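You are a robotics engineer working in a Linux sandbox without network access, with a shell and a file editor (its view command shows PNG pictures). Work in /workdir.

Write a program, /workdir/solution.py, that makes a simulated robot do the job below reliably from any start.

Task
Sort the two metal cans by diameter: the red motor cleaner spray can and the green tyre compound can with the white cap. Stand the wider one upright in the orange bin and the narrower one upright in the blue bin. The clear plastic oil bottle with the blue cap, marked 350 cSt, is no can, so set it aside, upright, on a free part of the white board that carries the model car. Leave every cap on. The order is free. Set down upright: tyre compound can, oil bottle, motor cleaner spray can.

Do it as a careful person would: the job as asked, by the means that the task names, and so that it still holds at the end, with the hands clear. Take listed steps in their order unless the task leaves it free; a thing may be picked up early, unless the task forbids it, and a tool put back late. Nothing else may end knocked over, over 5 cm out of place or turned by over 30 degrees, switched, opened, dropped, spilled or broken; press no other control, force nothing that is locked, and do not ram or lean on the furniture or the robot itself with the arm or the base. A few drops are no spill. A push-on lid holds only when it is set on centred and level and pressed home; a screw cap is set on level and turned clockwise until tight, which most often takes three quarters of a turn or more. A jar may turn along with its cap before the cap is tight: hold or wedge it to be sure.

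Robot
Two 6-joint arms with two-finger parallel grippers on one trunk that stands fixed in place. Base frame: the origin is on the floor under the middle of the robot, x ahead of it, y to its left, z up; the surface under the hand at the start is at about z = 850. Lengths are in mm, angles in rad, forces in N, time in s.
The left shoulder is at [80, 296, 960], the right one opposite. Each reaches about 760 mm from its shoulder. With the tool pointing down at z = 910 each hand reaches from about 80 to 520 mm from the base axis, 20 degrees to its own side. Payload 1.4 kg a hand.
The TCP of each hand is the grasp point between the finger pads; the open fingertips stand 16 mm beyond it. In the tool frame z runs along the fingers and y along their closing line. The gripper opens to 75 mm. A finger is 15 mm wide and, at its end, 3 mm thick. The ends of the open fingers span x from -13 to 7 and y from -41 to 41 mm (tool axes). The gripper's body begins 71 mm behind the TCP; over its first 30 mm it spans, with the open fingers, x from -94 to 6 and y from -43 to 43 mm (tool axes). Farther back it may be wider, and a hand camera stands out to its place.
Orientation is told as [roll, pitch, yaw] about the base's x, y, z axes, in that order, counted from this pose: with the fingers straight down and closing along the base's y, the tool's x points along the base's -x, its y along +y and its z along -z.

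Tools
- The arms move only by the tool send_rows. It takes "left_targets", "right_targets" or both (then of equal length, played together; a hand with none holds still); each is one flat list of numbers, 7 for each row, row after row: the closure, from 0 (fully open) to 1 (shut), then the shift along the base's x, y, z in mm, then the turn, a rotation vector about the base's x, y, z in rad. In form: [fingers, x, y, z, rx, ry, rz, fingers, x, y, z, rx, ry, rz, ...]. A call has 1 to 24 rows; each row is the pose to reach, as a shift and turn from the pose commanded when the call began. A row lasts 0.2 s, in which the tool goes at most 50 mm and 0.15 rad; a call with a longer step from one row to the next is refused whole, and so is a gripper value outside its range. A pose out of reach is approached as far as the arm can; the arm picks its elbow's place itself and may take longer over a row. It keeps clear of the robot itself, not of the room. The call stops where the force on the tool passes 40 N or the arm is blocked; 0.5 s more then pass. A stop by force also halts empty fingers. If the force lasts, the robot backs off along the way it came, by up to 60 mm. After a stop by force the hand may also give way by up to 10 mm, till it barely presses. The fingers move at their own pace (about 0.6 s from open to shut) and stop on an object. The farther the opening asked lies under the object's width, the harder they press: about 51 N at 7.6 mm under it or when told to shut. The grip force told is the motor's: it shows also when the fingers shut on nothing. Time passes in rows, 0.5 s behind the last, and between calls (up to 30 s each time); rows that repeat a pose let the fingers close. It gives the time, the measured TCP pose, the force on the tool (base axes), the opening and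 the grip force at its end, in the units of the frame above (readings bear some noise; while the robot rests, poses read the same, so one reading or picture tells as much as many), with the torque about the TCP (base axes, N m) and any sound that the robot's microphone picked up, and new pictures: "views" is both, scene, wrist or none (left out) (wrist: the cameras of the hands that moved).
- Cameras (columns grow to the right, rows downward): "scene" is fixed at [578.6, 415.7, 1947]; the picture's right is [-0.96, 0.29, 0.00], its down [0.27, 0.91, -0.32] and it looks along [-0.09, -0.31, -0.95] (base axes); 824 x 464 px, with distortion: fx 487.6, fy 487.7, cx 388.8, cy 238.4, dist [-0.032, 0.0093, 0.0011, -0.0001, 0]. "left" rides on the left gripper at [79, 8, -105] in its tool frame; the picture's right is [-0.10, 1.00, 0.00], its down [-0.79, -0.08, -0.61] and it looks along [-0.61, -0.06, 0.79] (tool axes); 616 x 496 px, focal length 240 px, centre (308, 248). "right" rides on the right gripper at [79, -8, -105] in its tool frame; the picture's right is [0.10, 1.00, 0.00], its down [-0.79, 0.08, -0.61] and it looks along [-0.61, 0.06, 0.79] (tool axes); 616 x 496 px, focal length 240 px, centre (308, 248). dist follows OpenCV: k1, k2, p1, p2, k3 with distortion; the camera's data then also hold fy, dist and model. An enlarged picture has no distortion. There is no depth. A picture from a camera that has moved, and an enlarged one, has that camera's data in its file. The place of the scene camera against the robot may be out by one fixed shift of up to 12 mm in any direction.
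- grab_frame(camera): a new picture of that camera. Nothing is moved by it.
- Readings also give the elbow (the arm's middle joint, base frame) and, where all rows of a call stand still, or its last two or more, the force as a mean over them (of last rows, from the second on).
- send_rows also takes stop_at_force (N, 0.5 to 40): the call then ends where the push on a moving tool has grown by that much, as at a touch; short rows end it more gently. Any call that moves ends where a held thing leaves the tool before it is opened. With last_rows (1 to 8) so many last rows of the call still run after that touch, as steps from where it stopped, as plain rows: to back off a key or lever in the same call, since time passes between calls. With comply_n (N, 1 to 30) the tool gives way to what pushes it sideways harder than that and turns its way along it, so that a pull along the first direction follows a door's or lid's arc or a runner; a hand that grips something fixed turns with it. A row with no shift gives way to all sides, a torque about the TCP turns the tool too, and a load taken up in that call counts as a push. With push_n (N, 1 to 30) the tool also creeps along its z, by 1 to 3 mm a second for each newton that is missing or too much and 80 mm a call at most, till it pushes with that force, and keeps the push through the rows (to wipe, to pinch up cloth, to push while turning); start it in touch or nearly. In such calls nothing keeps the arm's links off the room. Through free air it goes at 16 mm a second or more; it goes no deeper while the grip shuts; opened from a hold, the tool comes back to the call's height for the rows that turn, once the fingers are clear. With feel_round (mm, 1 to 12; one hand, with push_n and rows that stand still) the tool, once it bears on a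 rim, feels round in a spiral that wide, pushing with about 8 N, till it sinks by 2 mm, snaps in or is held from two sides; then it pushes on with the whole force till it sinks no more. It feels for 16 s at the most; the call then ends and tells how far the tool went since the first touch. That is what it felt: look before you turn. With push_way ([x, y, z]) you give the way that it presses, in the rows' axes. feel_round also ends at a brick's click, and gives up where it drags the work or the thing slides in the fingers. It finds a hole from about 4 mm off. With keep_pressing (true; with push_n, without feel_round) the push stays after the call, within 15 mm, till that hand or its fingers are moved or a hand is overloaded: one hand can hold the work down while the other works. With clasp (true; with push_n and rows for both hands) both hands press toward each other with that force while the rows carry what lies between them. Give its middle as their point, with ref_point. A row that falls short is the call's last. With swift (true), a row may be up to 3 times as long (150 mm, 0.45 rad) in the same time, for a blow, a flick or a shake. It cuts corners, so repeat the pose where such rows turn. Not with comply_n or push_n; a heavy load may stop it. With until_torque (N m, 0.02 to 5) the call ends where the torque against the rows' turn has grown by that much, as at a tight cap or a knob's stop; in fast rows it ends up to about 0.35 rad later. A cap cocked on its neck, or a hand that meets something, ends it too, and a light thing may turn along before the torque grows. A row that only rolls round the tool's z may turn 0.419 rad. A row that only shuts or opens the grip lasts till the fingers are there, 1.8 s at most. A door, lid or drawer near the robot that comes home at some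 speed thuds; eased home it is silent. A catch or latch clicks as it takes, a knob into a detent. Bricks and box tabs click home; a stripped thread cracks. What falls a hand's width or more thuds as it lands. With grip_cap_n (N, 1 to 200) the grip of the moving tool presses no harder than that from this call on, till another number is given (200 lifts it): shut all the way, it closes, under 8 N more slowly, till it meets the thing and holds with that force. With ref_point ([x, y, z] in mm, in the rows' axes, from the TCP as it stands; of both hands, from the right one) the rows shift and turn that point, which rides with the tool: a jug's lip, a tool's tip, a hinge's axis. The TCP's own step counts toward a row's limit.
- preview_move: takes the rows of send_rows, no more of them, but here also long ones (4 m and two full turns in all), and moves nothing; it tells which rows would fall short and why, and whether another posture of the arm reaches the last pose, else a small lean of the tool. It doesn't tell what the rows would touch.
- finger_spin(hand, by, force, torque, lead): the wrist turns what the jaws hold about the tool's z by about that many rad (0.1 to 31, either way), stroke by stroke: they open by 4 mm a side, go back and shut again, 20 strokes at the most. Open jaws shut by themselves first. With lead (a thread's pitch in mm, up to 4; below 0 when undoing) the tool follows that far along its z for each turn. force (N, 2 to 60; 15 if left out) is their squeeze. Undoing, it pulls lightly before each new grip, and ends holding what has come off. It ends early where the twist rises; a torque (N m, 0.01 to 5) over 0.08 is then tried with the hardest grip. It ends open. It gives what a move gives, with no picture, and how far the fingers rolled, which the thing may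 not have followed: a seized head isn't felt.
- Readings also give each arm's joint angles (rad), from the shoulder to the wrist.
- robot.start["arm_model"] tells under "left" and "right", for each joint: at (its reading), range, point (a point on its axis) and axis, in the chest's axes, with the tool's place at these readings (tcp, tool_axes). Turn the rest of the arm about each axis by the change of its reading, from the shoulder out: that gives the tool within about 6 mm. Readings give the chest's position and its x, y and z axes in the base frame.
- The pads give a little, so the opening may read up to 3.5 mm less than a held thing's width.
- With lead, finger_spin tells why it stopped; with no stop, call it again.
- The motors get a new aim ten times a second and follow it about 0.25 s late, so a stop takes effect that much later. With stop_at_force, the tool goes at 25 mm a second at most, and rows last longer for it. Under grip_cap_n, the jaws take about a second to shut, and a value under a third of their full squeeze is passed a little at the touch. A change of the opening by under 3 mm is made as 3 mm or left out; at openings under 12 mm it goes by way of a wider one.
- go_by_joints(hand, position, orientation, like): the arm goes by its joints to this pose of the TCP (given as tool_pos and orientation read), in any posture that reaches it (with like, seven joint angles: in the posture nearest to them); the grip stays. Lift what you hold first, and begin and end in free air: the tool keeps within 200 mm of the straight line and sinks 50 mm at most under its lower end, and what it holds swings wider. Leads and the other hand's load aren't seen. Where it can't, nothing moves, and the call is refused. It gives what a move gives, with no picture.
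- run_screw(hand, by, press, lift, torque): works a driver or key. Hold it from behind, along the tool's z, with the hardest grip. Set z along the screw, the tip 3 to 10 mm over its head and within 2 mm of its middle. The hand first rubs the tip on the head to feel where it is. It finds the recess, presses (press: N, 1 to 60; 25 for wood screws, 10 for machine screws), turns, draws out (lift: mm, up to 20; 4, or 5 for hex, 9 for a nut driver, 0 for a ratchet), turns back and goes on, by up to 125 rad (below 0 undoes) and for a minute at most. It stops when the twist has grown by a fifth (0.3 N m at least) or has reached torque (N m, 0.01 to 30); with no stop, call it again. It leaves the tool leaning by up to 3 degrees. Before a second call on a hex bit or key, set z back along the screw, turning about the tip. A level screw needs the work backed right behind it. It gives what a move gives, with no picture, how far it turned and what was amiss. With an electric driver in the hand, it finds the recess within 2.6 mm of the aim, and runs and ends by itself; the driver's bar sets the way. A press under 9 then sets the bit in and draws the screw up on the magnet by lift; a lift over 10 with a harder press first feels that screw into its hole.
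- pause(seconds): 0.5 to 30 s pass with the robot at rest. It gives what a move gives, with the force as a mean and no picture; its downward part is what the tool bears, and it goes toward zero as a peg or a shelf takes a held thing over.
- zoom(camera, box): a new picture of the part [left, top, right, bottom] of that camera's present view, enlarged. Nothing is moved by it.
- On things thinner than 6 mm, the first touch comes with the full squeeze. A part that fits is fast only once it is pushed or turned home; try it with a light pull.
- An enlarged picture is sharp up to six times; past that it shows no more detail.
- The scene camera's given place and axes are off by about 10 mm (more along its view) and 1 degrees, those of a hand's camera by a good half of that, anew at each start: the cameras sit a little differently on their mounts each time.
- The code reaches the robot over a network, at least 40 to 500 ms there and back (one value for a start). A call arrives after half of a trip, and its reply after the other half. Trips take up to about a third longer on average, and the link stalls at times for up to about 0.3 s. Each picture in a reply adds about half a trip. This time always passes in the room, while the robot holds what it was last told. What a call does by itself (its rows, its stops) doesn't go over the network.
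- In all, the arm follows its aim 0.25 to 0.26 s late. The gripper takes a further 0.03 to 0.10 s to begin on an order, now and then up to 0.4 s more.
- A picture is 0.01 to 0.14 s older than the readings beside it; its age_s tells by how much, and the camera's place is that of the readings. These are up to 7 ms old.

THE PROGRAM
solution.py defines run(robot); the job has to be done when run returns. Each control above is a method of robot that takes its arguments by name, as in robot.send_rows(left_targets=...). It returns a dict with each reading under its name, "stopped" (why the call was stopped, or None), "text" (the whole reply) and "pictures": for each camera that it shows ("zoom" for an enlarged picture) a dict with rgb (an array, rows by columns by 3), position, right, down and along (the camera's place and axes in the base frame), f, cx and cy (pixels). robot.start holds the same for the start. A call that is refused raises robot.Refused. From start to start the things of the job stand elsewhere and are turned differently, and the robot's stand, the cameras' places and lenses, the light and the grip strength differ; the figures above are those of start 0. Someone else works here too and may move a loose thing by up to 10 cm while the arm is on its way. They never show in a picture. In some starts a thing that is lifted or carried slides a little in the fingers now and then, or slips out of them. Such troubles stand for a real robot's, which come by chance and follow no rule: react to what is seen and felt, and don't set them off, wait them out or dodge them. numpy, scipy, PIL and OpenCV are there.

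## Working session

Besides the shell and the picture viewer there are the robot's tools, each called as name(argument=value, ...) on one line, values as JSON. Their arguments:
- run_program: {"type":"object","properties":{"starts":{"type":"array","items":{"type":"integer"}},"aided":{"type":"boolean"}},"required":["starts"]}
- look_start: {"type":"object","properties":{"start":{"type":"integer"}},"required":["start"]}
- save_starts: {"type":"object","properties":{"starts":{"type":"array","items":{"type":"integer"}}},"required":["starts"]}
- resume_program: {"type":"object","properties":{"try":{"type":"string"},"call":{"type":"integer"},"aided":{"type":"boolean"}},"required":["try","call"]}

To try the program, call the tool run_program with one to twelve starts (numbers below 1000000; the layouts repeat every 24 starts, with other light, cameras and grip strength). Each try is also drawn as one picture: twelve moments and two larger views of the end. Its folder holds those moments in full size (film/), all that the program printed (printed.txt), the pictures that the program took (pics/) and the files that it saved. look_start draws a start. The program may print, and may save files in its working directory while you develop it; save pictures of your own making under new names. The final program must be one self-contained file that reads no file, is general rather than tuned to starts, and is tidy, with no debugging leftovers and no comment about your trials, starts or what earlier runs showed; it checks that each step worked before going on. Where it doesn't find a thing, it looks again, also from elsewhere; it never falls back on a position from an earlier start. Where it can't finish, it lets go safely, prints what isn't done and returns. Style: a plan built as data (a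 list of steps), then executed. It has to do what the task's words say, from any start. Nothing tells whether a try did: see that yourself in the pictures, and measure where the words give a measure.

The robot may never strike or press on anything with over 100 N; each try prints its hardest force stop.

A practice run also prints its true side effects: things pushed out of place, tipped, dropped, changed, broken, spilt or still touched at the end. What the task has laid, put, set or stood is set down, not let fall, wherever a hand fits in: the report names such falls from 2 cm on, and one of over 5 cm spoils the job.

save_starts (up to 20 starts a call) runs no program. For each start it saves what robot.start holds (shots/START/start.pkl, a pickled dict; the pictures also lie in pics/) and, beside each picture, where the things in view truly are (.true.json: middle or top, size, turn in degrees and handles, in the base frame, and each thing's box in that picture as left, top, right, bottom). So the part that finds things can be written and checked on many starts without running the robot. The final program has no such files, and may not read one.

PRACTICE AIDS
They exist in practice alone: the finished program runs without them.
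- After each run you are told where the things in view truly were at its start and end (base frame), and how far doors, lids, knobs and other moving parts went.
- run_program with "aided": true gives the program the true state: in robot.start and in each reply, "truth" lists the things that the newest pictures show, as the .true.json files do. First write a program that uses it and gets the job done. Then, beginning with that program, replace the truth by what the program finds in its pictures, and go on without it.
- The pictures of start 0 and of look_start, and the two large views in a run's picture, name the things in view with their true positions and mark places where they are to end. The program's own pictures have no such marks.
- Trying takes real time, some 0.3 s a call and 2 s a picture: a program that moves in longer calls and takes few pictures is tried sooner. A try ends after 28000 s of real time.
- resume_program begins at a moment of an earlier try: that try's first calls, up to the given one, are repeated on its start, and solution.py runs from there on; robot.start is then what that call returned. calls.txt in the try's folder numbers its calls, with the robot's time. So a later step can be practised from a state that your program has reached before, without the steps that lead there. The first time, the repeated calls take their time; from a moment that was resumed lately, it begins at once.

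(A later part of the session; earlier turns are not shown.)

```bash
cd /workdir && cat p2_arm.py p3_bench.py
```

```text
# ---------------------------------------------------------------- reach and clearance

OPEN = 75.0
UPPER_ARM, FOREARM, FOREARM_BEND, WRIST_LINK = 264.0, 252.3, 0.24, 74.0
WRIST = np.array([-43.5, 0.0, -166.6])
SHOULDER_OUT, SHOULDER_HEIGHT = 20.0, 960.0
WANTED_CLEARANCE = 25.0
BLOCKED = 1000.0


class Setback(Exception):
    """A step did not work; the bench has to be looked at afresh."""


def arm_base(side):
    return np.array([60.0, 300.0 * SIDE[side], 0.0])


def bearing(side, point):
    away = point - arm_base(side)
    return np.arctan2(away[1], away[0])


def aim(yaw, pitch):
    """The tool's axes with the fingers raised from straight down by pitch, toward yaw."""
    return about_z(yaw) @ turn([0, -pitch, 0]) @ DOWN


def strain(side, positions, rotations):
    """The cost of each tool pose: it grows near the arm's limits and is BLOCKED beyond them."""
    wrist = positions + rotations @ WRIST - arm_base(side)
    out = unit(wrist * [1, 1, 0])
    across = np.stack([-out[..., 1], out[..., 0], out[..., 2]], -1)
    along = rotations[..., 2]
    sway = np.abs(np.arcsin(np.clip((along * across).sum(-1), -1, 1)))
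    pitch = np.arctan2((along * out).sum(-1), along[..., 2]) % (2 * np.pi)
    roll = np.abs(np.arctan2((rotations[..., 0] * across).sum(-1), (rotations[..., 1] * across).sum(-1)))
    ahead = (wrist * out).sum(-1) - SHOULDER_OUT - WRIST_LINK * np.sin(pitch)
    above = wrist[..., 2] - SHOULDER_HEIGHT - WRIST_LINK * np.cos(pitch)
    span = np.hypot(ahead, above)
    upper = np.arctan2(ahead, above) - np.arccos(
        np.clip((UPPER_ARM ** 2 + span ** 2 - FOREARM ** 2) / (2 * UPPER_ARM * span), -1, 1))
    fore = np.arctan2(ahead - UPPER_ARM * np.sin(upper), above - UPPER_ARM * np.cos(upper))
    margin = np.min([(UPPER_ARM + FOREARM - 8 - span) / 200, (span - 120) / 200, upper + 1.45,
                     1.48 - np.abs(pitch - fore - FOREARM_BEND), 1.48 - sway, 2.0 - roll], axis=0)
    return 3 * (sway + roll) + 600 * np.maximum(0.26 - margin, 0) ** 2 + BLOCKED * (margin < 0)


def within_reach(side, pose):
    """The pose, drawn in toward its arm's base as far as it takes to reach it with ease."""
    steps = np.arange(0, 250, 5)
    positions = pose.pos + np.outer(steps, unit((arm_base(side) - pose.pos) * [1, 1, 0]))
    costs = strain(side, positions, np.broadcast_to(pose.rot, (len(steps), 3, 3))) + 0.4 * steps
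    return Pose(positions[costs.argmin()], pose.rot)


def sweep(path):
    """Closely spaced positions and rotations along a path of poses."""
    positions, rotations = [], []
    for start, end in zip(path, path[1:]):
        shift, rotation = end.pos - start.pos, turn_between(start.rot, end.rot)
        share = np.linspace(0, 1, 2 + int(max(np.linalg.norm(shift) / 14, np.linalg.norm(rotation) / 0.1)))[:, None]
        positions.append(start.pos + share * shift)
        rotations.append(turn(share * rotation) @ start.rot)
    return np.concatenate(positions), np.concatenate(rotations)


def hand_balls(gap):
    """The hand as balls (x, y, z, radius, is a finger) in the tool frame."""
    finger = [(2, 2, 11, 4), (-8, 2, 11, 4), (1, 3, -3, 5), (-16, 3, -5, 5), (-2, 7, -22, 8), (-28, 6, -24, 8),
              (-5, 11, -46, 13), (-35, 10, -48, 13), (-62, 6, -48, 10), (-85, 6, -60, 10)]
    balls = [(x, s * (gap / 2 + y), z, r, 1) for x, y, z, r in finger for s in (-1, 1)]
    balls += [(x, y, -84, 18, 0) for x in (-10, -45, -80) for y in (-30, 0, 30)]
    balls += [(-44, 0, z, r, 0) for z, r in ((-120, 35), (-165, 35), (-205, 42), (-245, 45))]
    balls += [(-100, 0, -166, 35, 0), (20, 0, -110, 8, 0), (50, 0, -110, 8, 0), (85, 0, -113, 19, 0)]
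    return np.array(balls, float)


def loaded_balls(shape, held):
    """The hand and the skin of what it holds, as balls."""
    angle, z = np.meshgrid(np.arange(10) * np.pi / 5, np.linspace(0, shape.height - 25, 5))
    points = held.apply(vectors(shape.radius * np.cos(angle), shape.radius * np.sin(angle), z).reshape(-1, 3))
    return np.vstack([hand_balls(2 * shape.radius), np.column_stack([points, np.tile([1, 0], (len(points), 1))])])


@dataclass
class Room:
    """What is in the way: upright pillars (x, y, radius, top), and a floor for all but the fingers."""

    pillars: np.ndarray
    floor: float

    def clearance(self, side, path, balls):
        """The least gap that the balls keep on a path of tool poses; -100 where it is out of reach."""
        positions, rotations = sweep(path)
        if strain(side, positions[1:], rotations[1:]).max() >= BLOCKED:
            return -100.0
        centres = positions[:, None] + balls[:, :3] @ rotations.transpose(0, 2, 1)
        bottoms = centres[..., 2] - balls[:, 3]
        gap = min(WANTED_CLEARANCE, (bottoms - np.where(balls[:, 4] > 0, TABLE + 3, self.floor)).min())
        radii = np.broadcast_to(balls[:, 3], bottoms.shape)
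        for top in np.unique(self.pillars[:, 3]):
            group, low = self.pillars[self.pillars[:, 3] == top], bottoms < top + WANTED_CLEARANCE
            if low.any():
                beside = (cdist(centres[low][:, :2], group[:, :2]) - group[:, 2]).min(1)
                above = centres[low][:, 2] - top
                apart = np.where((beside > 0) & (above > 0), np.hypot(beside, above), np.maximum(beside, above))
                gap = min(gap, (apart - radii[low]).min())
        return gap

    def cost(self, side, path, balls):
        gap = self.clearance(side, path, balls)
        return (WANTED_CLEARANCE - gap) ** 2 / 30 + BLOCKED * (gap < -2)

    def route(self, side, start, goal, balls):
        """The lowest clear way from start to goal, as waypoints.

        It rises, crosses, if need be on a curve, and comes down.
        """
        best, widest = [goal], -np.inf
        lowest = max(start.pos[2], goal.pos[2])
        attainable = min(self.clearance(side, [end, end], balls) for end in (start, goal))
        for height in np.arange(lowest, max(lowest + 1, 1260), 25):
            up, over = (within_reach(side, Pose(np.r_[end.pos[:2], height], end.rot)) for end in (start, goal))
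            middle = Pose((up.pos + over.pos) / 2, turn(turn_between(up.rot, over.rot) / 2) @ up.rot)
            inward = unit((arm_base(side) - middle.pos) * [1, 1, 0])
            for detour in ([], [middle.shifted(70 * inward)], [middle.shifted(-70 * inward)]):
                path = [up, *detour, over, goal] if height > lowest else [*detour, goal]
                gap = self.clearance(side, [start] + path, balls)
                if gap > widest + 2:
                    best, widest = path, gap
                if gap > max(attainable, 0) - 3:
                    return path
        return best


def behind_capsule(eye, points, start, end, radius):
    """Which points a rod of this radius hides from the eye."""
    rays, rod, offset = points - eye, end - start, start - eye
    rr, rd, dd = (rays * rays).sum(-1), rays @ rod, rod @ rod
    along_rod = np.clip((rd * (rays @ offset) - rr * (offset @ rod)) / (rr * dd - rd * rd + 1e-9), 0, 1)
    nearest = offset + along_rod[..., None] * rod
    along_ray = np.clip((nearest * rays).sum(-1) / rr, 0, 1)
    return np.linalg.norm(nearest - along_ray[..., None] * rays, axis=-1) < radius


# ---------------------------------------------------------------- the hands


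class Hand:
    """One arm. Poses are true poses: the motors' reading, corrected by what the camera has seen."""

    def __init__(self, robot, side, readings):
        self.robot, self.side, self.readings = robot, side, readings
        self.error = Pose(np.zeros(3))
        self.mount = None
        self.closure = 0.0
        self.load = None
        self.held = None
        self.rest = Pose(arm_base(side) + [110, 240 * SIDE[side], 1130], aim(1.14 * SIDE[side], 0.7))

    def read(self, readings=None):
        readings = readings or self.readings
        rot = Rotation.from_euler("xyz", readings[self.side + "_orientation"]).as_matrix() @ DOWN
        return Pose(np.array(readings[self.side + "_tool_pos"], float), rot)

    @property
    def pose(self):
        return self.read() @ self.error

    @property
    def load_pose(self):
        return self.pose @ self.held

    @property
    def gap(self):
        return self.readings[self.side + "_finger_gap"]

    def balls(self):
        return loaded_balls(self.load.shape, self.held) if self.load else hand_balls(self.gap)

    def send(self, rows, **options):
        """Play rows of shifts and turns; a stop or a lost load is a Setback."""
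        targets = [float(value) for row in rows for value in (self.closure, *row)]
        reply = self.robot.send_rows(**{self.side + "_targets": targets}, views="none", **options)
        self.readings.update(reply)
        trace("send", self, reply)
        if self.load and self.gap < 8:
            name, self.load = self.load.name, None
            raise Setback(f"the {name} slipped out of the hand")
        if reply["stopped"]:
            raise Setback(reply["stopped"])

    def change_to(self, target):
        """The shift and the turn that take the hand to a pose."""
        start, end = self.read(), target @ self.error.inverse()
        return np.r_[end.pos - start.pos, turn_between(start.rot, end.rot)]

    def move(self, target, step=35.0, tolerance=10.0):
        """Go straight to a pose in eased rows, and make up for the joints' friction."""
        for _ in range(3):
            change = self.change_to(target)
            count = int(np.ceil(max(np.linalg.norm(change[:3]), 320 * np.linalg.norm(change[3:]), 1) / step))
            shares = np.cumsum([0, 0.5] + [1.0] * (count - 1) + [0.5]) / count
            for first in range(0, count + 1, 24):
                self.send(np.outer(shares[first + 1:first + 25] - shares[first], change))
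            if np.linalg.norm(self.pose.pos - target.pos) < tolerance:
                break

    def follow(self, path, step=35.0):
        for waypoint in path:
            change = self.change_to(waypoint)
            if np.linalg.norm(change[:3]) > 6 or np.linalg.norm(change[3:]) > 0.04:
                self.move(waypoint, step)

    def sink(self, rows, change=np.zeros(6)):
        """Creep down until the load bears on something, making a small change of pose; gives how far it sank."""
        height = self.pose.pos[2]
        shares = np.minimum(np.arange(1, rows + 1) / 4, 1)
        self.send(np.outer(shares, change), push_n=2, push_way=[0, 0, -1])
        return height - self.pose.pos[2]

    def set_gap(self, gap):
        self.closure = float(np.clip(1 - gap / OPEN, 0, 1))
        self.send(np.zeros((4, 6)))

    def view(self):
        reply = self.robot.grab_frame(camera=self.side)
        return View(reply["pictures"][self.side], self.pose @ self.mount @ self.read().inverse())

    def calibrate(self):
        """Find how the camera really sits on the hand from where it sees the open fingers."""
        tries = []
        start = self.robot.start
        for reply, tool in ((self.robot.grab_frame(camera=self.side), self.read()), (start, self.read(start))):
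            view = View(reply["pictures"][self.side])
            guess, = search(view, FINGERS, tool.pos + grid([-18] * 3, [18] * 3, 3), tool.rot, 2)
            seen, score = fit(view, FINGERS, guess, [8] * 3 + [0.01] * 3, prior=tool, reaches=(4, 3, 2, 1.5))
            tries.append((score, seen.inverse() @ tool))
        score, mount = max(tries, key=lambda found: found[0])
        trace("mount", self.side, [t[0] for t in tries], [t[1].pos for t in tries])
        self.mount = mount if score > SURE_FIT else Pose(np.zeros(3))

    def hides(self, eye, points):
        """Which points lie behind the fingers or the load, seen from the eye."""
        tool = self.pose.inverse()
        start, ends = tool.apply(eye), tool.apply(points)
        hidden = self.load.hides(eye, points, self.load_pose) if self.load else False
        for y in np.outer([-1, 1], [self.gap / 2 + 2, self.gap / 2 + 8]).ravel():
            share = (y - start[1]) / (ends[..., 1] - start[1] + 1e-6)
            x, z = (start[i] + share * (ends[..., i] - start[i]) for i in (0, 2))
            hidden |= (share > 0) & (share < 1) & (z < 19) & (x < 10) & (x > z - 35)
        return hidden

    def trust(self, seen, actual):
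        """Correct the hand's pose so that something seen at one pose comes to lie at its actual one."""
        self.error = self.read().inverse() @ actual @ seen.inverse() @ self.pose

    def check_load(self, view, hidden):
        """See how the load sits in the fingers now."""
        shape, tool, expected = self.load.shape, self.pose, self.load_pose
        closing = tool.rot[:, 1]
        shifts = grid([-12, 0, -45], [12, 0, 12], 3) @ np.array([np.cross(closing, expected.axis), closing, expected.axis])
        found = []
        for swing in np.linspace(-0.4, 0.4, 9):
            lean = turn(swing * closing)
            positions = tool.pos + (expected.pos - tool.pos + shifts) @ lean.T
            scores = match(view, shape, positions, np.tile(lean @ expected.rot, (len(shifts), 1, 1)), 2.5, hidden)
            found.append((scores.max() - 0.1 * abs(swing), Pose(positions[scores.argmax()], lean @ expected.rot)))
        guess = max(found, key=lambda result: result[0])[1]
        seen, score = fit(view, shape, guess, [8, 8, 8, 0.08, 0.08, 0.08], hidden, pivot=tool.pos, reaches=(4, 3, 2, 1.5))
        trace("load", self.load, seen, score, view, self)
        if score > GOOD_FIT:
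            self.held = tool.inverse() @ Pose(seen.pos, tipping(expected.axis, seen.axis) @ expected.rot)


# ---------------------------------------------------------------- the bench

WORK_AREA = ([285, -660, TABLE], [740, 660, TABLE])
BARE_AREA = ([300, -640, TABLE], [530, 640, TABLE])
BOARD_AREA = ([620, -450, TABLE], [950, 450, TABLE])
BIN_FLOOR = 3.0
HAND_CAMERA_RANGE = 520.0
PATCH = 230.0
TURNS = about_z(np.arange(32) * np.pi / 16)
SMALL_THINGS_TOP = TABLE + 48
CAR_TOP = TABLE + 85


@dataclass(eq=False)
class Thing:
    name: str
    shape: object
    colour: int
    grip_height: float = 0.0
    pose: Pose = None
    last_seen: Pose = None
    diameter: float = 0.0
    goal: "Thing" = None
    set_down: bool = False
    attempts: int = 0

    @property
    def standing(self):
        return angle_between(self.pose.axis, UP) < 0.25

    @property
    def middle(self):
        return self.pose.apply(self.shape.height / 2 * UP)

    def covers(self, point, inset=0.0):
        """Whether a point is within a box's outline."""
        return bool(self.pose and (np.abs(self.pose.inverse().apply(point)[:2]) < self.shape.half - inset).all())

    def pillars(self, pose=None):
        """The room that it takes up, as upright pillars (x, y, radius, top)."""
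        pose, shape = pose or self.pose, self.shape
        if isinstance(shape, Box):
            points = pose.apply(shape.rows[shape.rows[:, 2] == shape.height, :3])[:, :2]
            return np.unique(np.column_stack([points, np.tile([1, TABLE + shape.height], (len(points), 1))]), axis=0)
        points = pose.apply(np.outer(np.linspace(0, shape.height, 9), UP))
        top = points[:, 2].max() + shape.radius * np.hypot(*pose.axis[:2])
        return np.column_stack([points[:, :2], np.tile([shape.radius, top], (9, 1))])

    def hides(self, eye, points, pose=None):
        """Which points it hides from the eye."""
        pose, shape = pose or self.pose, self.shape
        if isinstance(shape, Box):
            eye, points = pose.inverse().apply(eye), pose.inverse().apply(points)
            at_rim = points + (eye - points) * np.maximum(shape.height - points[..., 2:], 0) / (eye[2] - points[..., 2:])
            return np.not_equal(*((np.abs(part[..., :2]) < shape.half).all(-1) for part in (points, at_rim)))
        ends = pose.apply(np.outer([0.4 * shape.radius, shape.height - shape.radius], UP))
        return behind_capsule(eye, points, *ends, shape.radius + 3)


class Bench:
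    """What stands where, as the scene camera shows it."""

    def __init__(self, robot):
        self.robot = robot
        self.spray_can = Thing("motor cleaner spray can", SPRAY_CAN, RED, grip_height=122)
        self.tyre_can = Thing("tyre compound can", TYRE_CAN, GREEN, grip_height=54)
        self.bottle = Thing("oil bottle", OIL_BOTTLE, BLUE, grip_height=64)
        self.orange_bin, self.blue_bin = Thing("orange bin", ORANGE_BIN, ORANGE), Thing("blue bin", BLUE_BIN, BLUE)
        self.board = Thing("white board", BOARD, LIGHT)
        self.items = [self.spray_can, self.tyre_can, self.bottle]
        self.bins = [self.orange_bin, self.blue_bin]
        self.correction = None
        self.overview, self.first_overview, self.patch_views = None, None, {}
        self.board_spots = []
        self.clutter, self.cups = np.zeros((0, 4)), np.zeros((0, 4))

    def room(self, without=None, poses=None, floor=SMALL_THINGS_TOP):
        """Everything in the way, with one thing left out and some at other poses."""
        things = [thing for thing in self.items + self.bins if thing.pose and thing is not without]
        pillars = [thing.pillars((poses or {}).get(thing)) for thing in things]
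        return Room(np.vstack([self.clutter, self.cups] + pillars), floor)

    def support(self, point):
        """The height of what a thing at this point rests on."""
        if self.board.covers(point):
            return TABLE + BOARD.height
        return TABLE + BIN_FLOOR * any(parts_bin.covers(point) for parts_bin in self.bins)

    def hidden_in(self, view, *left_out):
        """A test for the points that other things hide, apart from those left out."""
        others = [thing for thing in self.items + self.bins if thing.pose and thing not in left_out]
        return lambda points: np.any([np.zeros(points.shape[:-1], bool)]
                                     + [thing.hides(view.camera.pos, points) for thing in others], axis=0)

    def take_overview(self):
        """A new picture from the scene camera, whose place is checked against the robot's chest plate."""
        reply = self.robot.grab_frame(camera="scene")
        picture = reply["pictures"]["scene"]
        if self.correction is None:
            view, plate = View(picture), CHEST_PLATE_POSE
            guess, = search(view, CHEST_PLATE, plate.pos + grid([-80, -80, 0], [80, 80, 0], 4), plate.rot, 6)
            seen, score = fit(view, CHEST_PLATE, guess, [9, 9, 14] + [0.017] * 3, prior=plate,
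                              pivot=view.camera.pos, reaches=(20, 15, 10, 8, 6, 4, 3))
            trace("plate", score, seen.pos - plate.pos)
            self.correction = plate @ seen.inverse() if score > GOOD_FIT else Pose(np.zeros(3))
        self.overview, self.patch_views = View(picture, self.correction), {}
        self.first_overview = self.first_overview or self.overview
        self.overview.compare(self.first_overview)

    def close_up(self, point, extent):
        """An enlarged view of what lies within this extent of a point."""
        view = self.overview
        half = max(38, extent * view.pixels_per_mm(point))
        centre = np.clip(view.project(point), 10, view.size - 10)
        box = np.r_[np.maximum(centre - half, 0), np.minimum(centre + half, view.size)]
        reply = self.robot.zoom(camera="scene", box=[int(value) for value in box])
        return View(reply["pictures"]["zoom"], self.correction)

    def patches(self, points):
        """The points in groups, each with an enlarged view of its part of the bench."""
        corner = np.array(WORK_AREA[0]) - 1
        cells = (points - corner) // PATCH
        for cell in map(tuple, np.unique(cells, axis=0)):
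            if cell not in self.patch_views:
                self.patch_views[cell] = self.close_up(corner + np.add(cell, [0.5, 0.5, 0.3]) * PATCH, PATCH)
            yield self.patch_views[cell], points[(cells == cell).all(1)]

    def guesses(self, thing, hand_view):
        """Lists of poses that a thing may have: where it was, then the best matches standing, then tipped.

        Once it has been seen, the scene camera looks for it only where the bench has changed.
        """
        def best(count, turns, rise):
            found = [(rate(view, shape, pose, 2.5), pose) for view, part in patches
                     for pose in search(view, shape, part + rise * UP, turns, 2.5, 2, height=shape.height / 2)]
            return [pose for _, pose in sorted(found, key=lambda result: -result[0])[:count]]

        shape, view = thing.shape, hand_view or self.overview
        if thing.last_seen:
            yield [thing.last_seen]
        if thing is self.board:
            yield search(view, shape, grid(*BOARD_AREA, 12), about_z(np.linspace(-0.3, 0.3, 11)), 10, count=3)
            return
        points = grid(*WORK_AREA, 3 if thing in self.items else 7)
        if hand_view:
            points = points[np.linalg.norm(points - view.camera.pos, axis=1) < HAND_CAMERA_RANGE]
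        elif thing.last_seen:
            points = points[view.tint(CHANGED, points + 0.4 * shape.height * UP, shape.radius + 5) > 0.12]
        if thing in self.bins:
            points = points[view.tint(thing.colour, points + 30 * UP, 50) > 0.03]
            yield search(view, shape, points, TURNS[:16], 6, 3)
            return
        for other in self.items:
            if other is not thing and other.pose:
                points = points[np.linalg.norm((points - other.middle)[:, :2], axis=1) > 30]
        patches = [(view, points)] if hand_view else list(self.patches(points))
        yield best(4, np.eye(3), shape.height / 2)
        if thing.last_seen and not hand_view:
            yield [pose for tilt, count in ((np.pi / 2, 3), (1.05, 1), (0.5, 1)) for pose in best(
                count, TURNS @ turn([0, tilt, 0]), shape.radius * np.sin(tilt) + shape.height / 2 * np.cos(tilt))]

    def inspect(self, thing, guess, view):
        """Fit a thing near a guessed pose; gives the pose and its score."""
        shape, hidden = thing.shape, self.hidden_in(view, thing)
        middle = guess.apply(shape.height / 2 * UP)
        sine, cosine = np.hypot(*guess.axis[:2]), abs(guess.axis[2])
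        if isinstance(shape, Box):
            middle[2] = TABLE + shape.height / 2
            turns = about_z(np.arctan2(guess.rot[1, 0], guess.rot[0, 0]) + np.linspace(-12, 12, 9) / shape.radius)
            slack = [10, 10, 1, 0.005, 0.005, 0.1]
        elif sine < 0.25:
            middle[2] = self.support(middle) + shape.height / 2
            turns, slack = np.eye(3), [10, 10, 1, 0.035, 0.035, 0]
        else:
            middle[2] = self.support(middle) + shape.radius * sine + shape.height / 2 * cosine
            turns = about_z(np.linspace(-0.15, 0.15, 5)) @ guess.rot
            slack = [10, 10, 1 + 15 * sine * cosine, 0.02 + 0.3 * cosine, 0.02 + 0.3 * cosine, 0.2]
        points = middle + grid([-20, -20, 0], [20, 20, 0], 2.5)
        guess, = search(view, shape, points, turns, 2.5, 1, hidden, shape.height / 2)
        pivot = guess.pos if sine < 0.25 else guess.apply(shape.height / 2 * UP)
        pose, score = fit(view, shape, guess, slack, hidden, pivot=pivot, reaches=(6, 4, 3, 2, 1.5))
        trace("inspect", thing.name, pose.pos, pose.axis, score)
        return pose, score

    def find(self, thing, hand_view=None):
        """Look for a thing in the overview and in close-ups of it, or else in a hand's view."""
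        shape = thing.shape
        thing.last_seen = thing.pose or thing.last_seen
        best = (SURE_FIT if hand_view else GOOD_FIT, None, None)
        for guesses in self.guesses(thing, hand_view):
            for guess in guesses:
                view = hand_view or self.close_up(guess.apply(shape.height / 2 * UP), max(shape.radius, shape.height / 3) + 55)
                pose, score = self.inspect(thing, guess, view)
                stayed = guess is thing.last_seen and np.linalg.norm(pose.pos - guess.pos) < 15
                best = max(best, (score + 0.12 * stayed, pose, view), key=lambda result: result[0])
            if best[0] > SURE_FIT:
                break
        _, thing.pose, view = best
        if thing in self.items and thing.pose and thing.standing and not thing.diameter:
            thing.diameter = self.measure(thing, view)

    @staticmethod
    def measure(thing, view):
        """A standing container's diameter, from how large it appears."""
        scales = np.linspace(0.8, 1.25, 46)
        top = thing.pose.apply(thing.shape.height * 0.85 * UP)
        positions = thing.pose.pos + np.outer(1 / scales - 1, top - view.camera.pos)
        scores = match(view, thing.shape, positions, np.tile(thing.pose.rot, (len(scales), 1, 1)), 1.0)
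        return 2 * thing.shape.radius * scales[scores.argmax()]

    def map_cups(self):
        """Note whatever looks like a clear cup on the bare part of the bench."""
        view, points = self.overview, grid(*BARE_AREA, 3)
        points = points[view.tint(BARE, points + CLEAR_CUP.height * UP, CLEAR_CUP.radius + 4) > 0.85]
        for pose in search(view, CLEAR_CUP, points, np.eye(3), 3, count=3):
            known = (np.linalg.norm(self.cups[:, :2] - pose.pos[:2], axis=1) < 10).any()
            if not known and rate(view, CLEAR_CUP, pose, 3) > SURE_FIT:
                self.cups = np.vstack([self.cups, [*pose.pos[:2], CLEAR_CUP.radius, TABLE + CLEAR_CUP.height]])
        trace("cups", self.cups[:, :2].round().tolist())

    def map_board(self):
        """Note what stands on the board, and the free spots on it that are nearest to the robot."""
        pose, cell = self.board.pose, 3.0
        view = self.close_up(pose.apply([-70, 0, BOARD.height]), 230)
        x, y = np.meshgrid(*(np.arange(-half + 4, half - 3, cell) for half in BOARD.half), indexing="ij")
        points = pose.apply(vectors(x, y, BOARD.height))
        pixels = view.project(points)
        light, shown = view.sample(LIGHT, pixels), view.contains(pixels)
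        coloured = np.max([view.sample(channel, pixels) for channel in (RED, BLUE, YELLOW)], axis=0) > 0.2
        free = shown & ~coloured & (light > 0.68 * np.percentile(light[shown], 85))
        taken = ndimage.binary_opening(~free, np.ones((2, 2)))
        known = self.hidden_in(view)(points)
        self.clutter = np.array([(*point[:2], 4, CAR_TOP) for point in points[::2, ::2][(taken & ~known)[::2, ::2]]]).reshape(-1, 4)
        if self.bottle.pose:
            taken &= ~self.bottle.hides(view.camera.pos, points)
        space = ndimage.distance_transform_edt(np.pad(~taken, 1))[1:-1, 1:-1] * cell
        peaks = (space > 30) & (space >= np.minimum(ndimage.maximum_filter(space, (1, 15)), 42))
        self.board_spots = []
        for spot in points[peaks][np.argsort(points[peaks][:, 0] - 2 * np.minimum(space[peaks], 42))]:
            if len(self.board_spots) < 8 and all(np.linalg.norm(spot - other) > 22 for other in self.board_spots):
                self.board_spots.append(spot)
        trace("spots", np.array(self.board_spots))

    def free_spots(self, item, space):
        """Points on the bare part of the bench that have this much space round them."""
        points, pillars = grid([350, -500, TABLE], [490, 500, TABLE], 45), self.room(without=item).pillars
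        apart = (cdist(points[:, :2], pillars[:, :2]) - pillars[:, 2]).min(1, initial=np.inf)
        return [point for point in points[apart > space] if self.support(point) == TABLE]

    def survey(self):
        self.take_overview()
        for thing in [self.board] + self.items + self.bins:
            self.find(thing)

    def map_surroundings(self):
        self.map_cups()
        if self.board.pose:
            self.map_board()

    def missing(self):
        return [thing for thing in [self.board] + self.items + self.bins if thing.pose is None]

    def assign_goals(self):
        """The wider can goes to the orange bin, the narrower to the blue one, the bottle to the board."""
        narrower, wider = sorted((self.spray_can, self.tyre_can), key=lambda can: can.diameter or 2 * can.shape.radius)
        wider.goal, narrower.goal, self.bottle.goal = self.orange_bin, self.blue_bin, self.board

    def in_place(self, item):
        """Whether a container is seen standing in or on its goal."""
        inset = item.shape.radius - (0 if item.goal is self.board else 6)
        return bool(item.pose and item.goal and item.standing and item.goal.covers(item.pose.pos, inset))
```

```bash
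cd /workdir && cat p4_plan.py p5_steps.py p9_trace.py mk.sh
```

```text
# ---------------------------------------------------------------- choosing how to do each job

STAND_OFF = 100.0
CARRY_HEIGHT = TABLE + 88
LOWEST_FLOOR = TABLE + 5
LYING = turn([0, np.pi / 2, 0])


@dataclass
class Move:
    """How a container is taken to its goal, or to a stop on the way if goal is None."""

    side: str
    grasp: Pose
    target: Pose
    goal: Thing
    floor: float
    cost: float


def backed(pose, distance):
    return pose.shifted(-distance * pose.axis)


def jaw_opening(item):
    return min(OPEN, 2 * item.shape.radius + 26)


def release_opening(item):
    return min(OPEN, 2 * item.shape.radius + 14)


def cheapest(options, extra_cost):
    """The (cost, option) that is lowest once extra_cost(option), which is never negative, is added."""
    best = (BLOCKED, None)
    for cost, option in sorted(options, key=lambda pair: pair[0]):
        if cost >= best[0]:
            break
        best = min(best, (cost + extra_cost(option), option), key=lambda pair: pair[0])
    return best


def hover(side, target, held, back=0.0, aside=0.0):
    """The tool's pose with its load at carrying height over a target, or back and aside from there."""
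    tool = target @ held.inverse()
    forward = unit(tool.axis * [1, 1, 0])
    shift = (CARRY_HEIGHT - target.pos[2]) * UP - back * forward + aside * np.cross(UP, forward)
    return within_reach(side, tool.shifted(shift))


def viewpoint(hand, move, room):
    """A pose near the target from which the hand's camera sees the goal past the load."""
    def extra_cost(pose):
        return room.cost(hand.side, [pose, above], hand.balls())

    above = hover(hand.side, move.target, hand.held)
    aside = 3 * max(hand.load.shape.radius - 10, 0) * (move.goal.shape is not BOARD)
    options = []
    for share in (1, -1, 0.6, -0.6, 0):
        pose = hover(hand.side, move.target, hand.held, back=45, aside=share * aside)
        options.append((12 * (1 - abs(share)) + 0.02 * np.linalg.norm(pose.pos - hand.pose.pos), pose))
    return cheapest(options, extra_cost)[1] or above


def grips(item):
    """The ways to hold a container, as (cost, tool pose in the container's frame)."""
    if item.standing:
        return [(10 * abs(pitch - 0.7), Pose(item.grip_height * UP, aim(0, pitch))) for pitch in np.arange(0.4, 1.25, 0.1)]
    point = np.array([-5.0, 0.0, item.grip_height])
    return [(5 * abs(pitch - 1.2), Pose(point, aim(0, pitch) @ about_z(flip)))
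            for pitch in np.arange(0.55, 2.5, 0.15) for flip in (0, np.pi)]


def destinations(side, bench, item, poses=None):
    """Where a container may be set down, as (cost, pose, goal).

    A free spot serves as a stop when it has first to be stood up, turned, or brought within the other arm's reach.
    """
    shape, goal, found = item.shape, item.goal, []
    if item.standing:
        others = [other.pillars((poses or {}).get(other)) for other in bench.items if other.pose and other is not item]
        others = np.vstack([np.zeros((0, 4))] + others)
        places = bench.board_spots if goal is bench.board else [goal.pose.pos + BIN_FLOOR * UP]
        for rank, place in enumerate(places):
            if (np.linalg.norm(others[:, :2] - place[:2], axis=1) > others[:, 2] + shape.radius + 2).all():
                found += [(0.5 * rank, Pose(place, rot), goal) for rot in TURNS]
    for spot in bench.free_spots(item, shape.radius + 30):
        if item.standing:
            gain = np.linalg.norm(item.pose.pos - goal.pose.pos) - np.linalg.norm(spot - goal.pose.pos)
            found += [(200 - 0.1 * gain, Pose(spot, rot), None) for rot in TURNS if gain > 60]
            continue
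        away = 0.05 * np.linalg.norm(spot - item.middle)
        found += [(away, Pose(spot, rot), None) for rot in TURNS]
        for rot in TURNS[::2] @ LYING:
            askew = angle_between(rot[:, 2], (arm_base(side) - spot) * [1, 1, 0])
            found.append((200 + away + 30 * askew, Pose(spot + shape.radius * UP - shape.height / 2 * rot[:, 2], rot), None))
    return found


def plan_target(side, item, held, places, room):
    """The best (cost, (target, goal)) among the places for a container that is held like this."""
    def extra_cost(option):
        tool = option[0] @ grip
        above = hover(side, option[0], held)
        cost = room.cost(side, [above, tool, backed(tool, 80)], hand_balls(release_opening(item)))
        if not item.standing and cost < BLOCKED:
            cost += room.cost(side, [above, tool.shifted(30 * UP)], loaded_balls(item.shape, held))
        return cost

    grip, balls = held.inverse(), hand_balls(release_opening(item))
    if not places:
        return BLOCKED, None
    positions, rotations = (np.array([getattr(pose, part) for _, pose, _ in places]) for part in ("pos", "rot"))
    positions, rotations = positions + rotations @ grip.pos, rotations @ grip.rot
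    bottoms = positions[:, 2:] + rotations[:, 2] @ balls[:, :3].T - balls[:, 3]
    too_low = (bottoms[:, balls[:, 4] == 0] < room.floor - 2).any(1) | (bottoms < TABLE).any(1)
    costs = strain(side, positions, rotations) + BLOCKED * too_low
    options = [(cost + more, (pose, goal)) for (cost, pose, goal), more in zip(places, costs) if more < BLOCKED]
    return cheapest(sorted(options, key=lambda pair: pair[0])[:60], extra_cost)


def plan_move(bench, item, poses=None, floor=SMALL_THINGS_TOP):
    """The best Move for a container, with the other things at these poses; None if there is none."""
    floor = floor if item.standing else LOWEST_FLOOR
    room = bench.room(item, poses, floor)
    places = {side: destinations(side, bench, item, poses) for side in SIDE}
    ways, targets = grips(item), {}

    def extra_cost(option):
        side, way, grasp = option
        held, raised = ways[way][1].inverse(), within_reach(side, grasp.shifted(50 * UP))
        if targets.get((side, way), (0,))[0] >= BLOCKED:
            return BLOCKED
        cost = room.cost(side, [backed(grasp, STAND_OFF), grasp, raised], hand_balls(jaw_opening(item)))
        if cost >= BLOCKED:
            return BLOCKED
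        if (side, way) not in targets:
            targets[side, way] = plan_target(side, item, held, places[side], room)
        more, found = targets[side, way]
        if found and not item.standing:
            balls = loaded_balls(item.shape, held)
            more += room.cost(side, [raised] + room.route(side, raised, hover(side, found[0], held), balls), balls)
        return cost + more

    options = []
    for way, (cost, grip) in enumerate(ways):
        rotations = item.pose.rot @ TURNS
        positions, rotations = item.pose.pos + rotations @ grip.pos, rotations @ grip.rot
        for side in SIDE:
            costs = cost + strain(side, positions, rotations) + BLOCKED * (rotations[:, 2, 2] > 0)
            options += [(costs[i], (side, way, Pose(positions[i], rotations[i]))) for i in np.flatnonzero(costs < BLOCKED)]
    cost, best = cheapest(options, extra_cost)
    if best is None:
        return plan_move(bench, item, poses, LOWEST_FLOOR) if floor > LOWEST_FLOOR else None
    side, way, grasp = best
    return Move(side, grasp, *targets[side, way][1], floor, cost + 100 * (floor == LOWEST_FLOOR))


def choose_order(bench, items):
    """The containers that can be moved, in the order in which they are least in one another's way."""
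    moves = {}

    def outcome(order):
        cost, poses = 0.0, {}
        for item in order:
            key = (item, frozenset(poses))
            if key not in moves:
                moves[key] = plan_move(bench, item, poses)
            if moves[key]:
                cost, poses = cost + moves[key].cost - BLOCKED, {**poses, item: moves[key].target}
        return cost, list(poses)

    return min(map(outcome, permutations(items)), key=lambda result: result[0])[1]


# ---------------------------------------------------------------- the steps

MOST_ATTEMPTS = 6
MOST_ROUNDS = 30


class Worker:
    """The robot at the bench. Each public method is a step, which raises a Setback if it did not work."""

    def __init__(self, robot):
        readings = dict(robot.start)
        self.hands = {side: Hand(robot, side, readings) for side in SIDE}
        self.bench = Bench(robot)
        self.hand, self.move, self.origin = None, None, None

    def _travel(self, hand, goal):
        path = self.bench.room(without=hand.load).route(hand.side, hand.pose, goal, hand.balls())
        trace("route", [p.pos for p in path])
        hand.follow(path, step=22 if hand.load else 35)

    def _sight(self, thing, limit, view=None, least=GOOD_FIT):
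        """Find a thing with the hand's camera within a limit of its place, and correct the hand's pose by it."""
        hand, shape = self.hand, thing.shape
        view = view or hand.view()
        focus = self.move.target.pos if hand.load else thing.middle
        behind_others = self.bench.hidden_in(view, thing, hand.load)

        def hidden(points):
            far = np.linalg.norm(points - focus, axis=-1) > 190
            return far | hand.hides(view.camera.pos, points) | behind_others(points)

        boxy, window = isinstance(shape, Box), 1.5 * limit
        lean = 0.04 if boxy or thing.standing else 0.1
        slack = [8, 8, 8, lean, lean, lean if boxy or not thing.standing else 0.015]
        points = thing.pose.pos + grid([-window, -window, -16], [window, window, 16], 4)
        found = [fit(view, shape, guess, slack, hidden, prior=thing.pose, pivot=hand.pose.apply(WRIST))
                 for guess in search(view, shape, points, thing.pose.rot, 4 if boxy else 3, 2, hidden)]
        seen, score = max(found, key=lambda result: result[1])
        offset = np.linalg.norm((seen.apply(thing.pose.inverse().apply(focus)) - focus)[:2])
        trace("sight", thing, seen, score, view, hand, offset)
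        if score < least or offset > limit:
            return False
        hand.trust(seen, thing.pose)
        return True

    def _check_load(self):
        view = self.hand.view()
        self.hand.check_load(view, self.bench.hidden_in(view, self.hand.load))
        return view

    def _line_up(self, height):
        """Hold the load just over its target; tells whether the goal is still seen there."""
        hand, goal = self.hand, self.move.goal
        above = self.move.target.shifted(height * UP)
        for _ in range(3):
            hand.move(above @ hand.held.inverse(), step=15, tolerance=6)
            view = self._check_load()
            if goal and not self._sight(goal, 12, view, WEAK_FIT):
                return False
            trace("miss", height, hand.load_pose.pos - above.pos)
            if np.linalg.norm((hand.load_pose.pos - above.pos)[:2]) < 5:
                break
        return True

    def _lower(self, target, goal=None):
        """Let the load down until it bears on something; gives how far above the target that is."""
        hand = self.hand
        height = hand.load_pose.pos[2] - target.pos[2]
        for _ in range(8):
            rows = 11 if height > 45 else 3 + int(max(height, 3) / 3)
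            change = hand.change_to(target.shifted(height * UP) @ hand.held.inverse()) * (height > 12)
            sunk = hand.sink(rows, change)
            view = self._check_load()
            if goal and height - sunk > 12:
                self._sight(goal, 8, view, WEAK_FIT)
            height = hand.load_pose.pos[2] - target.pos[2]
            trace("touch", rows, sunk, hand.load_pose.pos - target.pos)
            if sunk < 2.5 or (height < 6 and sunk < 3 * rows - 4):
                break
        return height

    def _let_go(self, target):
        hand, item = self.hand, self.hand.load
        item.pose = Pose(np.r_[hand.load_pose.pos[:2], target.pos[2]], target.rot)
        hand.load = None
        hand.set_gap(release_opening(item))

    def unfold(self):
        """Raise the hands straight out from among the things and turn them forward."""
        for side, hand in self.hands.items():
            start = hand.pose
            hand.move(start.shifted([-6, 0, 100]), tolerance=25)
            hand.move(within_reach(side, Pose(np.r_[start.pos[:2] - [15, 0], 1090], aim(bearing(side, start.pos), 0.7))))

    def retire(self):
        """Take the hands to the sides, out of the scene camera's view."""
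        for hand in self.hands.values():
            if np.linalg.norm(hand.pose.pos - hand.rest.pos) > 30:
                self._travel(hand, hand.rest)

    def calibrate(self):
        for hand in self.hands.values():
            if hand.mount is None:
                hand.calibrate()

    def survey(self):
        """Find everything; look again for what is missing, then with each hand's camera."""
        bench = self.bench
        bench.survey()
        if bench.missing():
            bench.survey()
        for side, self.hand in self.hands.items():
            if not bench.missing():
                break
            self._travel(self.hand, Pose(np.array([250.0, 230.0 * SIDE[side], 1060.0]), aim(0, 0.4)))
            any(self._sight(thing, 35) for thing in bench.items + bench.bins if thing.pose)
            view = self.hand.view()
            for thing in bench.missing():
                bench.find(thing, view)
            self.retire()
        bench.map_surroundings()
        bench.assign_goals()

    def approach(self, item):
        """Choose the hand and the grip, and go to where its camera has the container in view."""
        item.attempts += 1
        self.move = plan_move(self.bench, item) if item.pose and item.goal.pose else None
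        if self.move is None:
            raise Setback(f"there is no clear way to take the {item.name}")
        trace("move", self.move)
        self.hand = hand = self.hands[self.move.side]
        hand.closure = 1 - jaw_opening(item) / OPEN
        self._travel(hand, backed(self.move.grasp, STAND_OFF + 30))
        if not self._sight(item, 28 if item.attempts == 1 else 40):
            raise Setback(f"the {item.name} is not where it was")

    def grasp(self, item):
        """Close in by stages, looking at each, and grip."""
        hand, grasp = self.hand, self.move.grasp
        for distance in (85, 50, 25, 0):
            target = backed(grasp, distance)
            for _ in range(3):
                hand.move(target, step=15, tolerance=6 + distance / 15)
                if not self._sight(item, 10):
                    raise Setback(f"the {item.name} is not where it was")
                miss = target.inverse().apply(hand.pose.pos)
                trace("miss", distance, miss)
                if abs(miss[1]) < 2 + distance / 20 and np.linalg.norm(miss) < 4.5 + distance / 8:
                    break
        hand.set_gap(0)
        if abs(hand.gap + 1.5 - 2 * item.shape.radius) > 6:
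            raise Setback(f"the fingers closed to {hand.gap:.0f} mm, not on the {item.name}")
        hand.load, hand.held, self.origin = item, hand.pose.inverse() @ item.pose, item.pose
        item.set_down = False

    def lift(self, item):
        hand = self.hand
        level = tipping(item.pose.axis, UP) if item.standing else np.eye(3)
        hand.move(Pose(item.pose.pos + 25 * UP, level @ item.pose.rot) @ hand.held.inverse(), step=12)
        hand.move(within_reach(hand.side, hand.pose.shifted((CARRY_HEIGHT - hand.load_pose.pos[2]) * UP)), step=20)
        self._check_load()

    def carry(self, item):
        """Bring the load over its place, following the goal if that has been moved."""
        hand, bench, move = self.hand, self.bench, self.move
        for attempt in range(4):
            room = bench.room(without=item, floor=move.floor)
            _, found = plan_target(hand.side, item, hand.held, destinations(hand.side, bench, item), room)
            if found is None:
                raise Setback(f"there is no clear way to set the {item.name} down")
            move.target, move.goal = found
            if move.goal is None:
                self._travel(hand, hover(hand.side, move.target, hand.held))
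                self._line_up(45)
                return
            self._travel(hand, viewpoint(hand, move, room))
            if self._sight(move.goal, 55 if attempt else 25, self._check_load()):
                if self._line_up(25 if move.goal is bench.board else 62) or attempt >= 2:
                    return
                hand.move(hover(hand.side, move.target, hand.held), step=15)
                continue
            bench.take_overview()
            bench.find(move.goal)
            if move.goal.pose is None:
                break
            if move.goal is bench.board:
                bench.map_board()
        raise Setback(f"the {item.goal.name} is not where it was")

    def set_down(self, item):
        move = self.move
        if self._lower(move.target, move.goal) > (18 if move.goal else 30):
            raise Setback(f"the {item.name} met something above its place")
        self._let_go(move.target)
        item.set_down = move.goal is not None

    def withdraw(self):
        """Draw the open fingers straight back from what they held."""
        hand = self.hand
        if hand and np.linalg.norm(hand.pose.pos - hand.rest.pos) > 30:
            start = hand.pose
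            hand.move(backed(start, 35), step=10, tolerance=20)
            hand.move(within_reach(hand.side, backed(start, STAND_OFF)), step=20, tolerance=20)
        self.hand = None

    def confirm(self, item):
        if self.move.goal and not self.bench.in_place(item):
            raise Setback(f"the {item.name} does not stand in its place")

    def put_back(self):
        """Set a load down where it came from or, should that have failed, where it is; open the hand."""
        hand = self.hand
        if hand and hand.load:
            target, self.origin = self.origin, None
            if target:
                self._travel(hand, hover(hand.side, target, hand.held))
            else:
                target = Pose(np.r_[hand.load_pose.pos[:2], self.bench.support(hand.load_pose.pos)], hand.load_pose.rot)
            self._lower(target)
            self._let_go(target)
        elif hand and hand.closure == 1:
            hand.set_gap(min(hand.gap + 25, OPEN))


# ---------------------------------------------------------------- the plan

OPENING = [("unfold",), ("retire",), ("calibrate",), ("survey",)]
RECOVERY = [("put_back",), ("withdraw",), ("retire",), ("calibrate",), ("survey",)]


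def steps_for(item):
    return [("approach", item), ("grasp", item), ("lift", item), ("carry", item), ("set_down", item),
            ("withdraw",), ("retire",), ("survey",), ("confirm", item)]


def build_plan(bench):
    """The steps that remain: first for the containers that stand, then for any that has fallen over."""
    waiting = [item for item in bench.items if item.pose and item.goal.pose and item.attempts < MOST_ATTEMPTS
               and not (item.set_down and bench.in_place(item))]
    order = choose_order(bench, [item for item in waiting if item.standing])
    order += [item for item in waiting if not item.standing]
    return [step for item in order for step in steps_for(item)]


def run(robot):
    worker = Worker(robot)
    plan = OPENING
    for _ in range(MOST_ROUNDS):
        try:
            for action, *arguments in plan:
                trace("step", action, *[item.name for item in arguments])
                getattr(worker, action)(*arguments)
            plan = build_plan(worker.bench)
        except (Setback, robot.Refused) as setback:
            print(f"Setback: {setback}.")
            trace("SETBACK", setback)
            plan = RECOVERY
        if not plan:
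            break
    for item in worker.bench.items:
        if worker.bench.in_place(item):
            print(f"Done: the {item.name} ({item.diameter:.0f} mm across) stands in its place, the {item.goal.name}.")
        else:
            print(f"NOT done: the {item.name} does not stand in its place.")




_log = open("trace.txt", "w", buffering=1)
_n = [0]
_true = {}
np.set_printoptions(precision=2, suppress=True, linewidth=200)


def _draw(view, shape, pose, name):
    im = cv2.resize(view.data["rgb"][..., ::-1], None, fx=1.5, fy=1.5)
    P, _, _, seen = (x[0] for x in placed_edges(view, shape, pose.pos[None], pose.rot[None]))
    for q in (view.project(P[seen]) + 0.5) * 1.5:
        cv2.circle(im, (int(q[0]), int(q[1])), 1, (0, 255, 0), -1)
    _n[0] += 1
    cv2.imwrite(f"fit{_n[0]:03d}_{name}.jpg", im)
    return _n[0]


def trace(kind, *a):
    r1 = lambda x: np.round(x, 1)
    if kind == "send":
        h, r = a
        extra = [l for l in r["text"].split("\n") if "sound" in l.lower() or "heard" in l.lower()]
        a = (h.side[0], r["time"], r1(h.pose.pos), "F", r[h.side + "_force"], "gap", h.gap, r[h.side + "_gripper_force"], r["stopped"] or "", *extra)
    elif kind == "sight":
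        t, seen, sc, view, h, off = a
        n = _draw(view, t.shape, seen, "sight")
        e = h.read().inverse() @ t.pose @ seen.inverse() @ h.pose
        a = (n, t.name[:10], "off", round(float(off)), r1(seen.pos - t.pose.pos), r1(np.degrees(turn_between(t.pose.rot, seen.rot))), "score", round(float(sc), 2), "err", r1(e.pos), r1(np.degrees(turn_between(np.eye(3), e.rot))))
    elif kind == "load":
        t, seen, sc, view, h = a
        n = _draw(view, t.shape, seen, "load")
        e = h.pose @ h.held
        a = (n, t.name[:10], "slid", r1(seen.pos - e.pos), r1(np.degrees(turn_between(e.rot, seen.rot))), "score", round(float(sc), 2))
    elif kind == "move":
        m = a[0]
        a = (m.side, "pitch", round(float(angle_between(m.grasp.axis, -UP)), 2), "grasp", r1(m.grasp.pos), "swing", round(float(np.arctan2(m.grasp.axis[1], m.grasp.axis[0]) - bearing(m.side, m.grasp.pos)), 2), "target", r1(m.target.pos), "cost", round(float(m.cost), 1), m.goal and m.goal.name, m.floor)
    elif kind == "route":
        a = [np.round(p) for p in a[0]]
    elif kind == "truth":
        ch = []
        for t in a[0].get("truth") or []:
            if t["name"] in ("parts bin", "motor cleaner can", "tyre compound can", "damper oil bottle", "measuring cup", "set-up board"):
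                c = np.array(t["centre"], float); k = t["name"]
                if k == "parts bin":
                    near = [q for q in _true if q.startswith("bin") and np.linalg.norm(_true[q] - c) < 125]
                    k = near[0] if near else "bin%d" % c[1]
                if k not in _true or np.linalg.norm(_true[k] - c) > 8:
                    ch.append((k[:9], c.round().tolist(), t.get("yaw"), t.get("tilt")))
                    _true[k] = c
        if not ch:
            return
        a = ch
    elif kind == "mount":
        a = (a[0], np.round(a[1], 2), r1(a[2][0]), r1(a[2][1]))
    elif kind == "spots":
        a = (np.round(a[0].reshape(-1, 3)[:4, :2]).tolist(),)
    print(kind, *[round(float(x), 2) if isinstance(x, (float, np.floating)) else x for x in a], file=_log)


class _Proxy:
    def __init__(self, robot):
        self._r, self.start, self.Refused, self._k = robot, robot.start, robot.Refused, 0
        self._f = open("truth.jsonl", "w", buffering=1)

    def __getattr__(self, name):
        def call(**kw):
            import json
            r = getattr(self._r, name)(**kw)
            self._k += 1
            if r.get("truth"):
                keep = ("parts bin", "motor cleaner can", "tyre compound can", "damper oil bottle", "measuring cup", "set-up board")
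                print(json.dumps([self._k, [t for t in r["truth"] if t["name"] in keep]]), file=self._f)
                trace("truth", r)
            return r
        return call


_run = run


def run(robot):
    _run(_Proxy(robot))
#!/bin/bash
cd /workdir; cat p0_head.py p1_vision.py p2_arm.py p3_bench.py p4_plan.py p5_steps.py p9_trace.py > solution.py; python3 -m py_compile solution.py
```

```bash
cd /workdir && cat ed.py summ.py && ls runs | tail -30 && grep -l "bin" runs/01*/trace.txt | head -30 >/dev/null; for f in runs/01*/trace.txt; do echo $f $(grep "^truth" $f | grep -o "('bin[^)]*)" | wc -l); done
```

```text
def sub(f,a,b,n=1):
    s=open(f).read(); assert s.count(a)>=1,(f,a); open(f,'w').write(s.replace(a,b) if n==0 else s.replace(a,b,n))
def between(f,a,b,new):
    s=open(f).read(); i=s.index(a); j=s.index(b,i) if b else len(s); open(f,'w').write(s[:i]+new+s[j:])
import sys,glob,re
for d in sorted(glob.glob('runs/%s_start*'%sys.argv[1]),key=lambda d:int(d.split('start')[1])):
    L=open(d+'/trace.txt').read().split('\n')
    ins=[l for l in L if l.startswith('inspect')]; ns=sum(l=='step survey' for l in L)
    low=[(l.split()[1][:4],l.split()[-1]) for l in ins if float(l.split()[-1])<0.47]
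    si=[(l.split()[1],l.split()[2][:4],int(re.search(r'off (\d+)',l)[1]),float(re.search(r'score (\S+)',l)[1])) for l in L if l.startswith('sight')]
    lo=[(l.split()[1],float(l.split()[-1])) for l in L if l.startswith('load') and float(l.split()[-1])<0.4]
    F=max([sum(float(x)**2 for x in re.search(r'F \[(.*?)\]',l)[1].split(','))**.5 for l in L if l.startswith('send')]+[0])
    print(d[5:],'surveys',ns,'extra',len(ins)-6*ns,'Fmax %.0f'%F,'low',' '.join(a+b for a,b in low[:8]),'| sight',' '.join('%s:%s:%d:%.2f'%x for x in si if x[2]>22 or x[3]<0.3),'| load',' '.join('%s:%.2f'%x for x in lo))
006_start3
006_start7
007_start0
007_start2
008_start0
009_start0
010_start1
010_start2
010_start3
010_start4
010_start5
010_start6
010_start7
010_start8
011_start1
011_start3
011_start5
011_start7
012_start1
012_start12
012_start13
012_start14
012_start15
012_start16
012_start17
012_start9
013_start1
013_start12
013_start15
013_start17
runs/010_start1/trace.txt 0
runs/010_start2/trace.txt 0
runs/010_start3/trace.txt 0
runs/010_start4/trace.txt 0
runs/010_start5/trace.txt 0
runs/010_start6/trace.txt 0
runs/010_start7/trace.txt 0
runs/010_start8/trace.txt 0
runs/011_start1/trace.txt 6
runs/011_start3/trace.txt 2
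runs/011_start5/trace.txt 2
runs/011_start7/trace.txt 2
runs/012_start1/trace.txt 2
runs/012_start12/trace.txt 2
runs/012_start13/trace.txt 2
runs/012_start14/trace.txt 2
runs/012_start15/trace.txt 2
runs/012_start16/trace.txt 2
runs/012_start17/trace.txt 2
runs/012_start9/trace.txt 2
runs/013_start1/trace.txt 2
runs/013_start12/trace.txt 2
runs/013_start15/trace.txt 2
runs/013_start17/trace.txt 3
```

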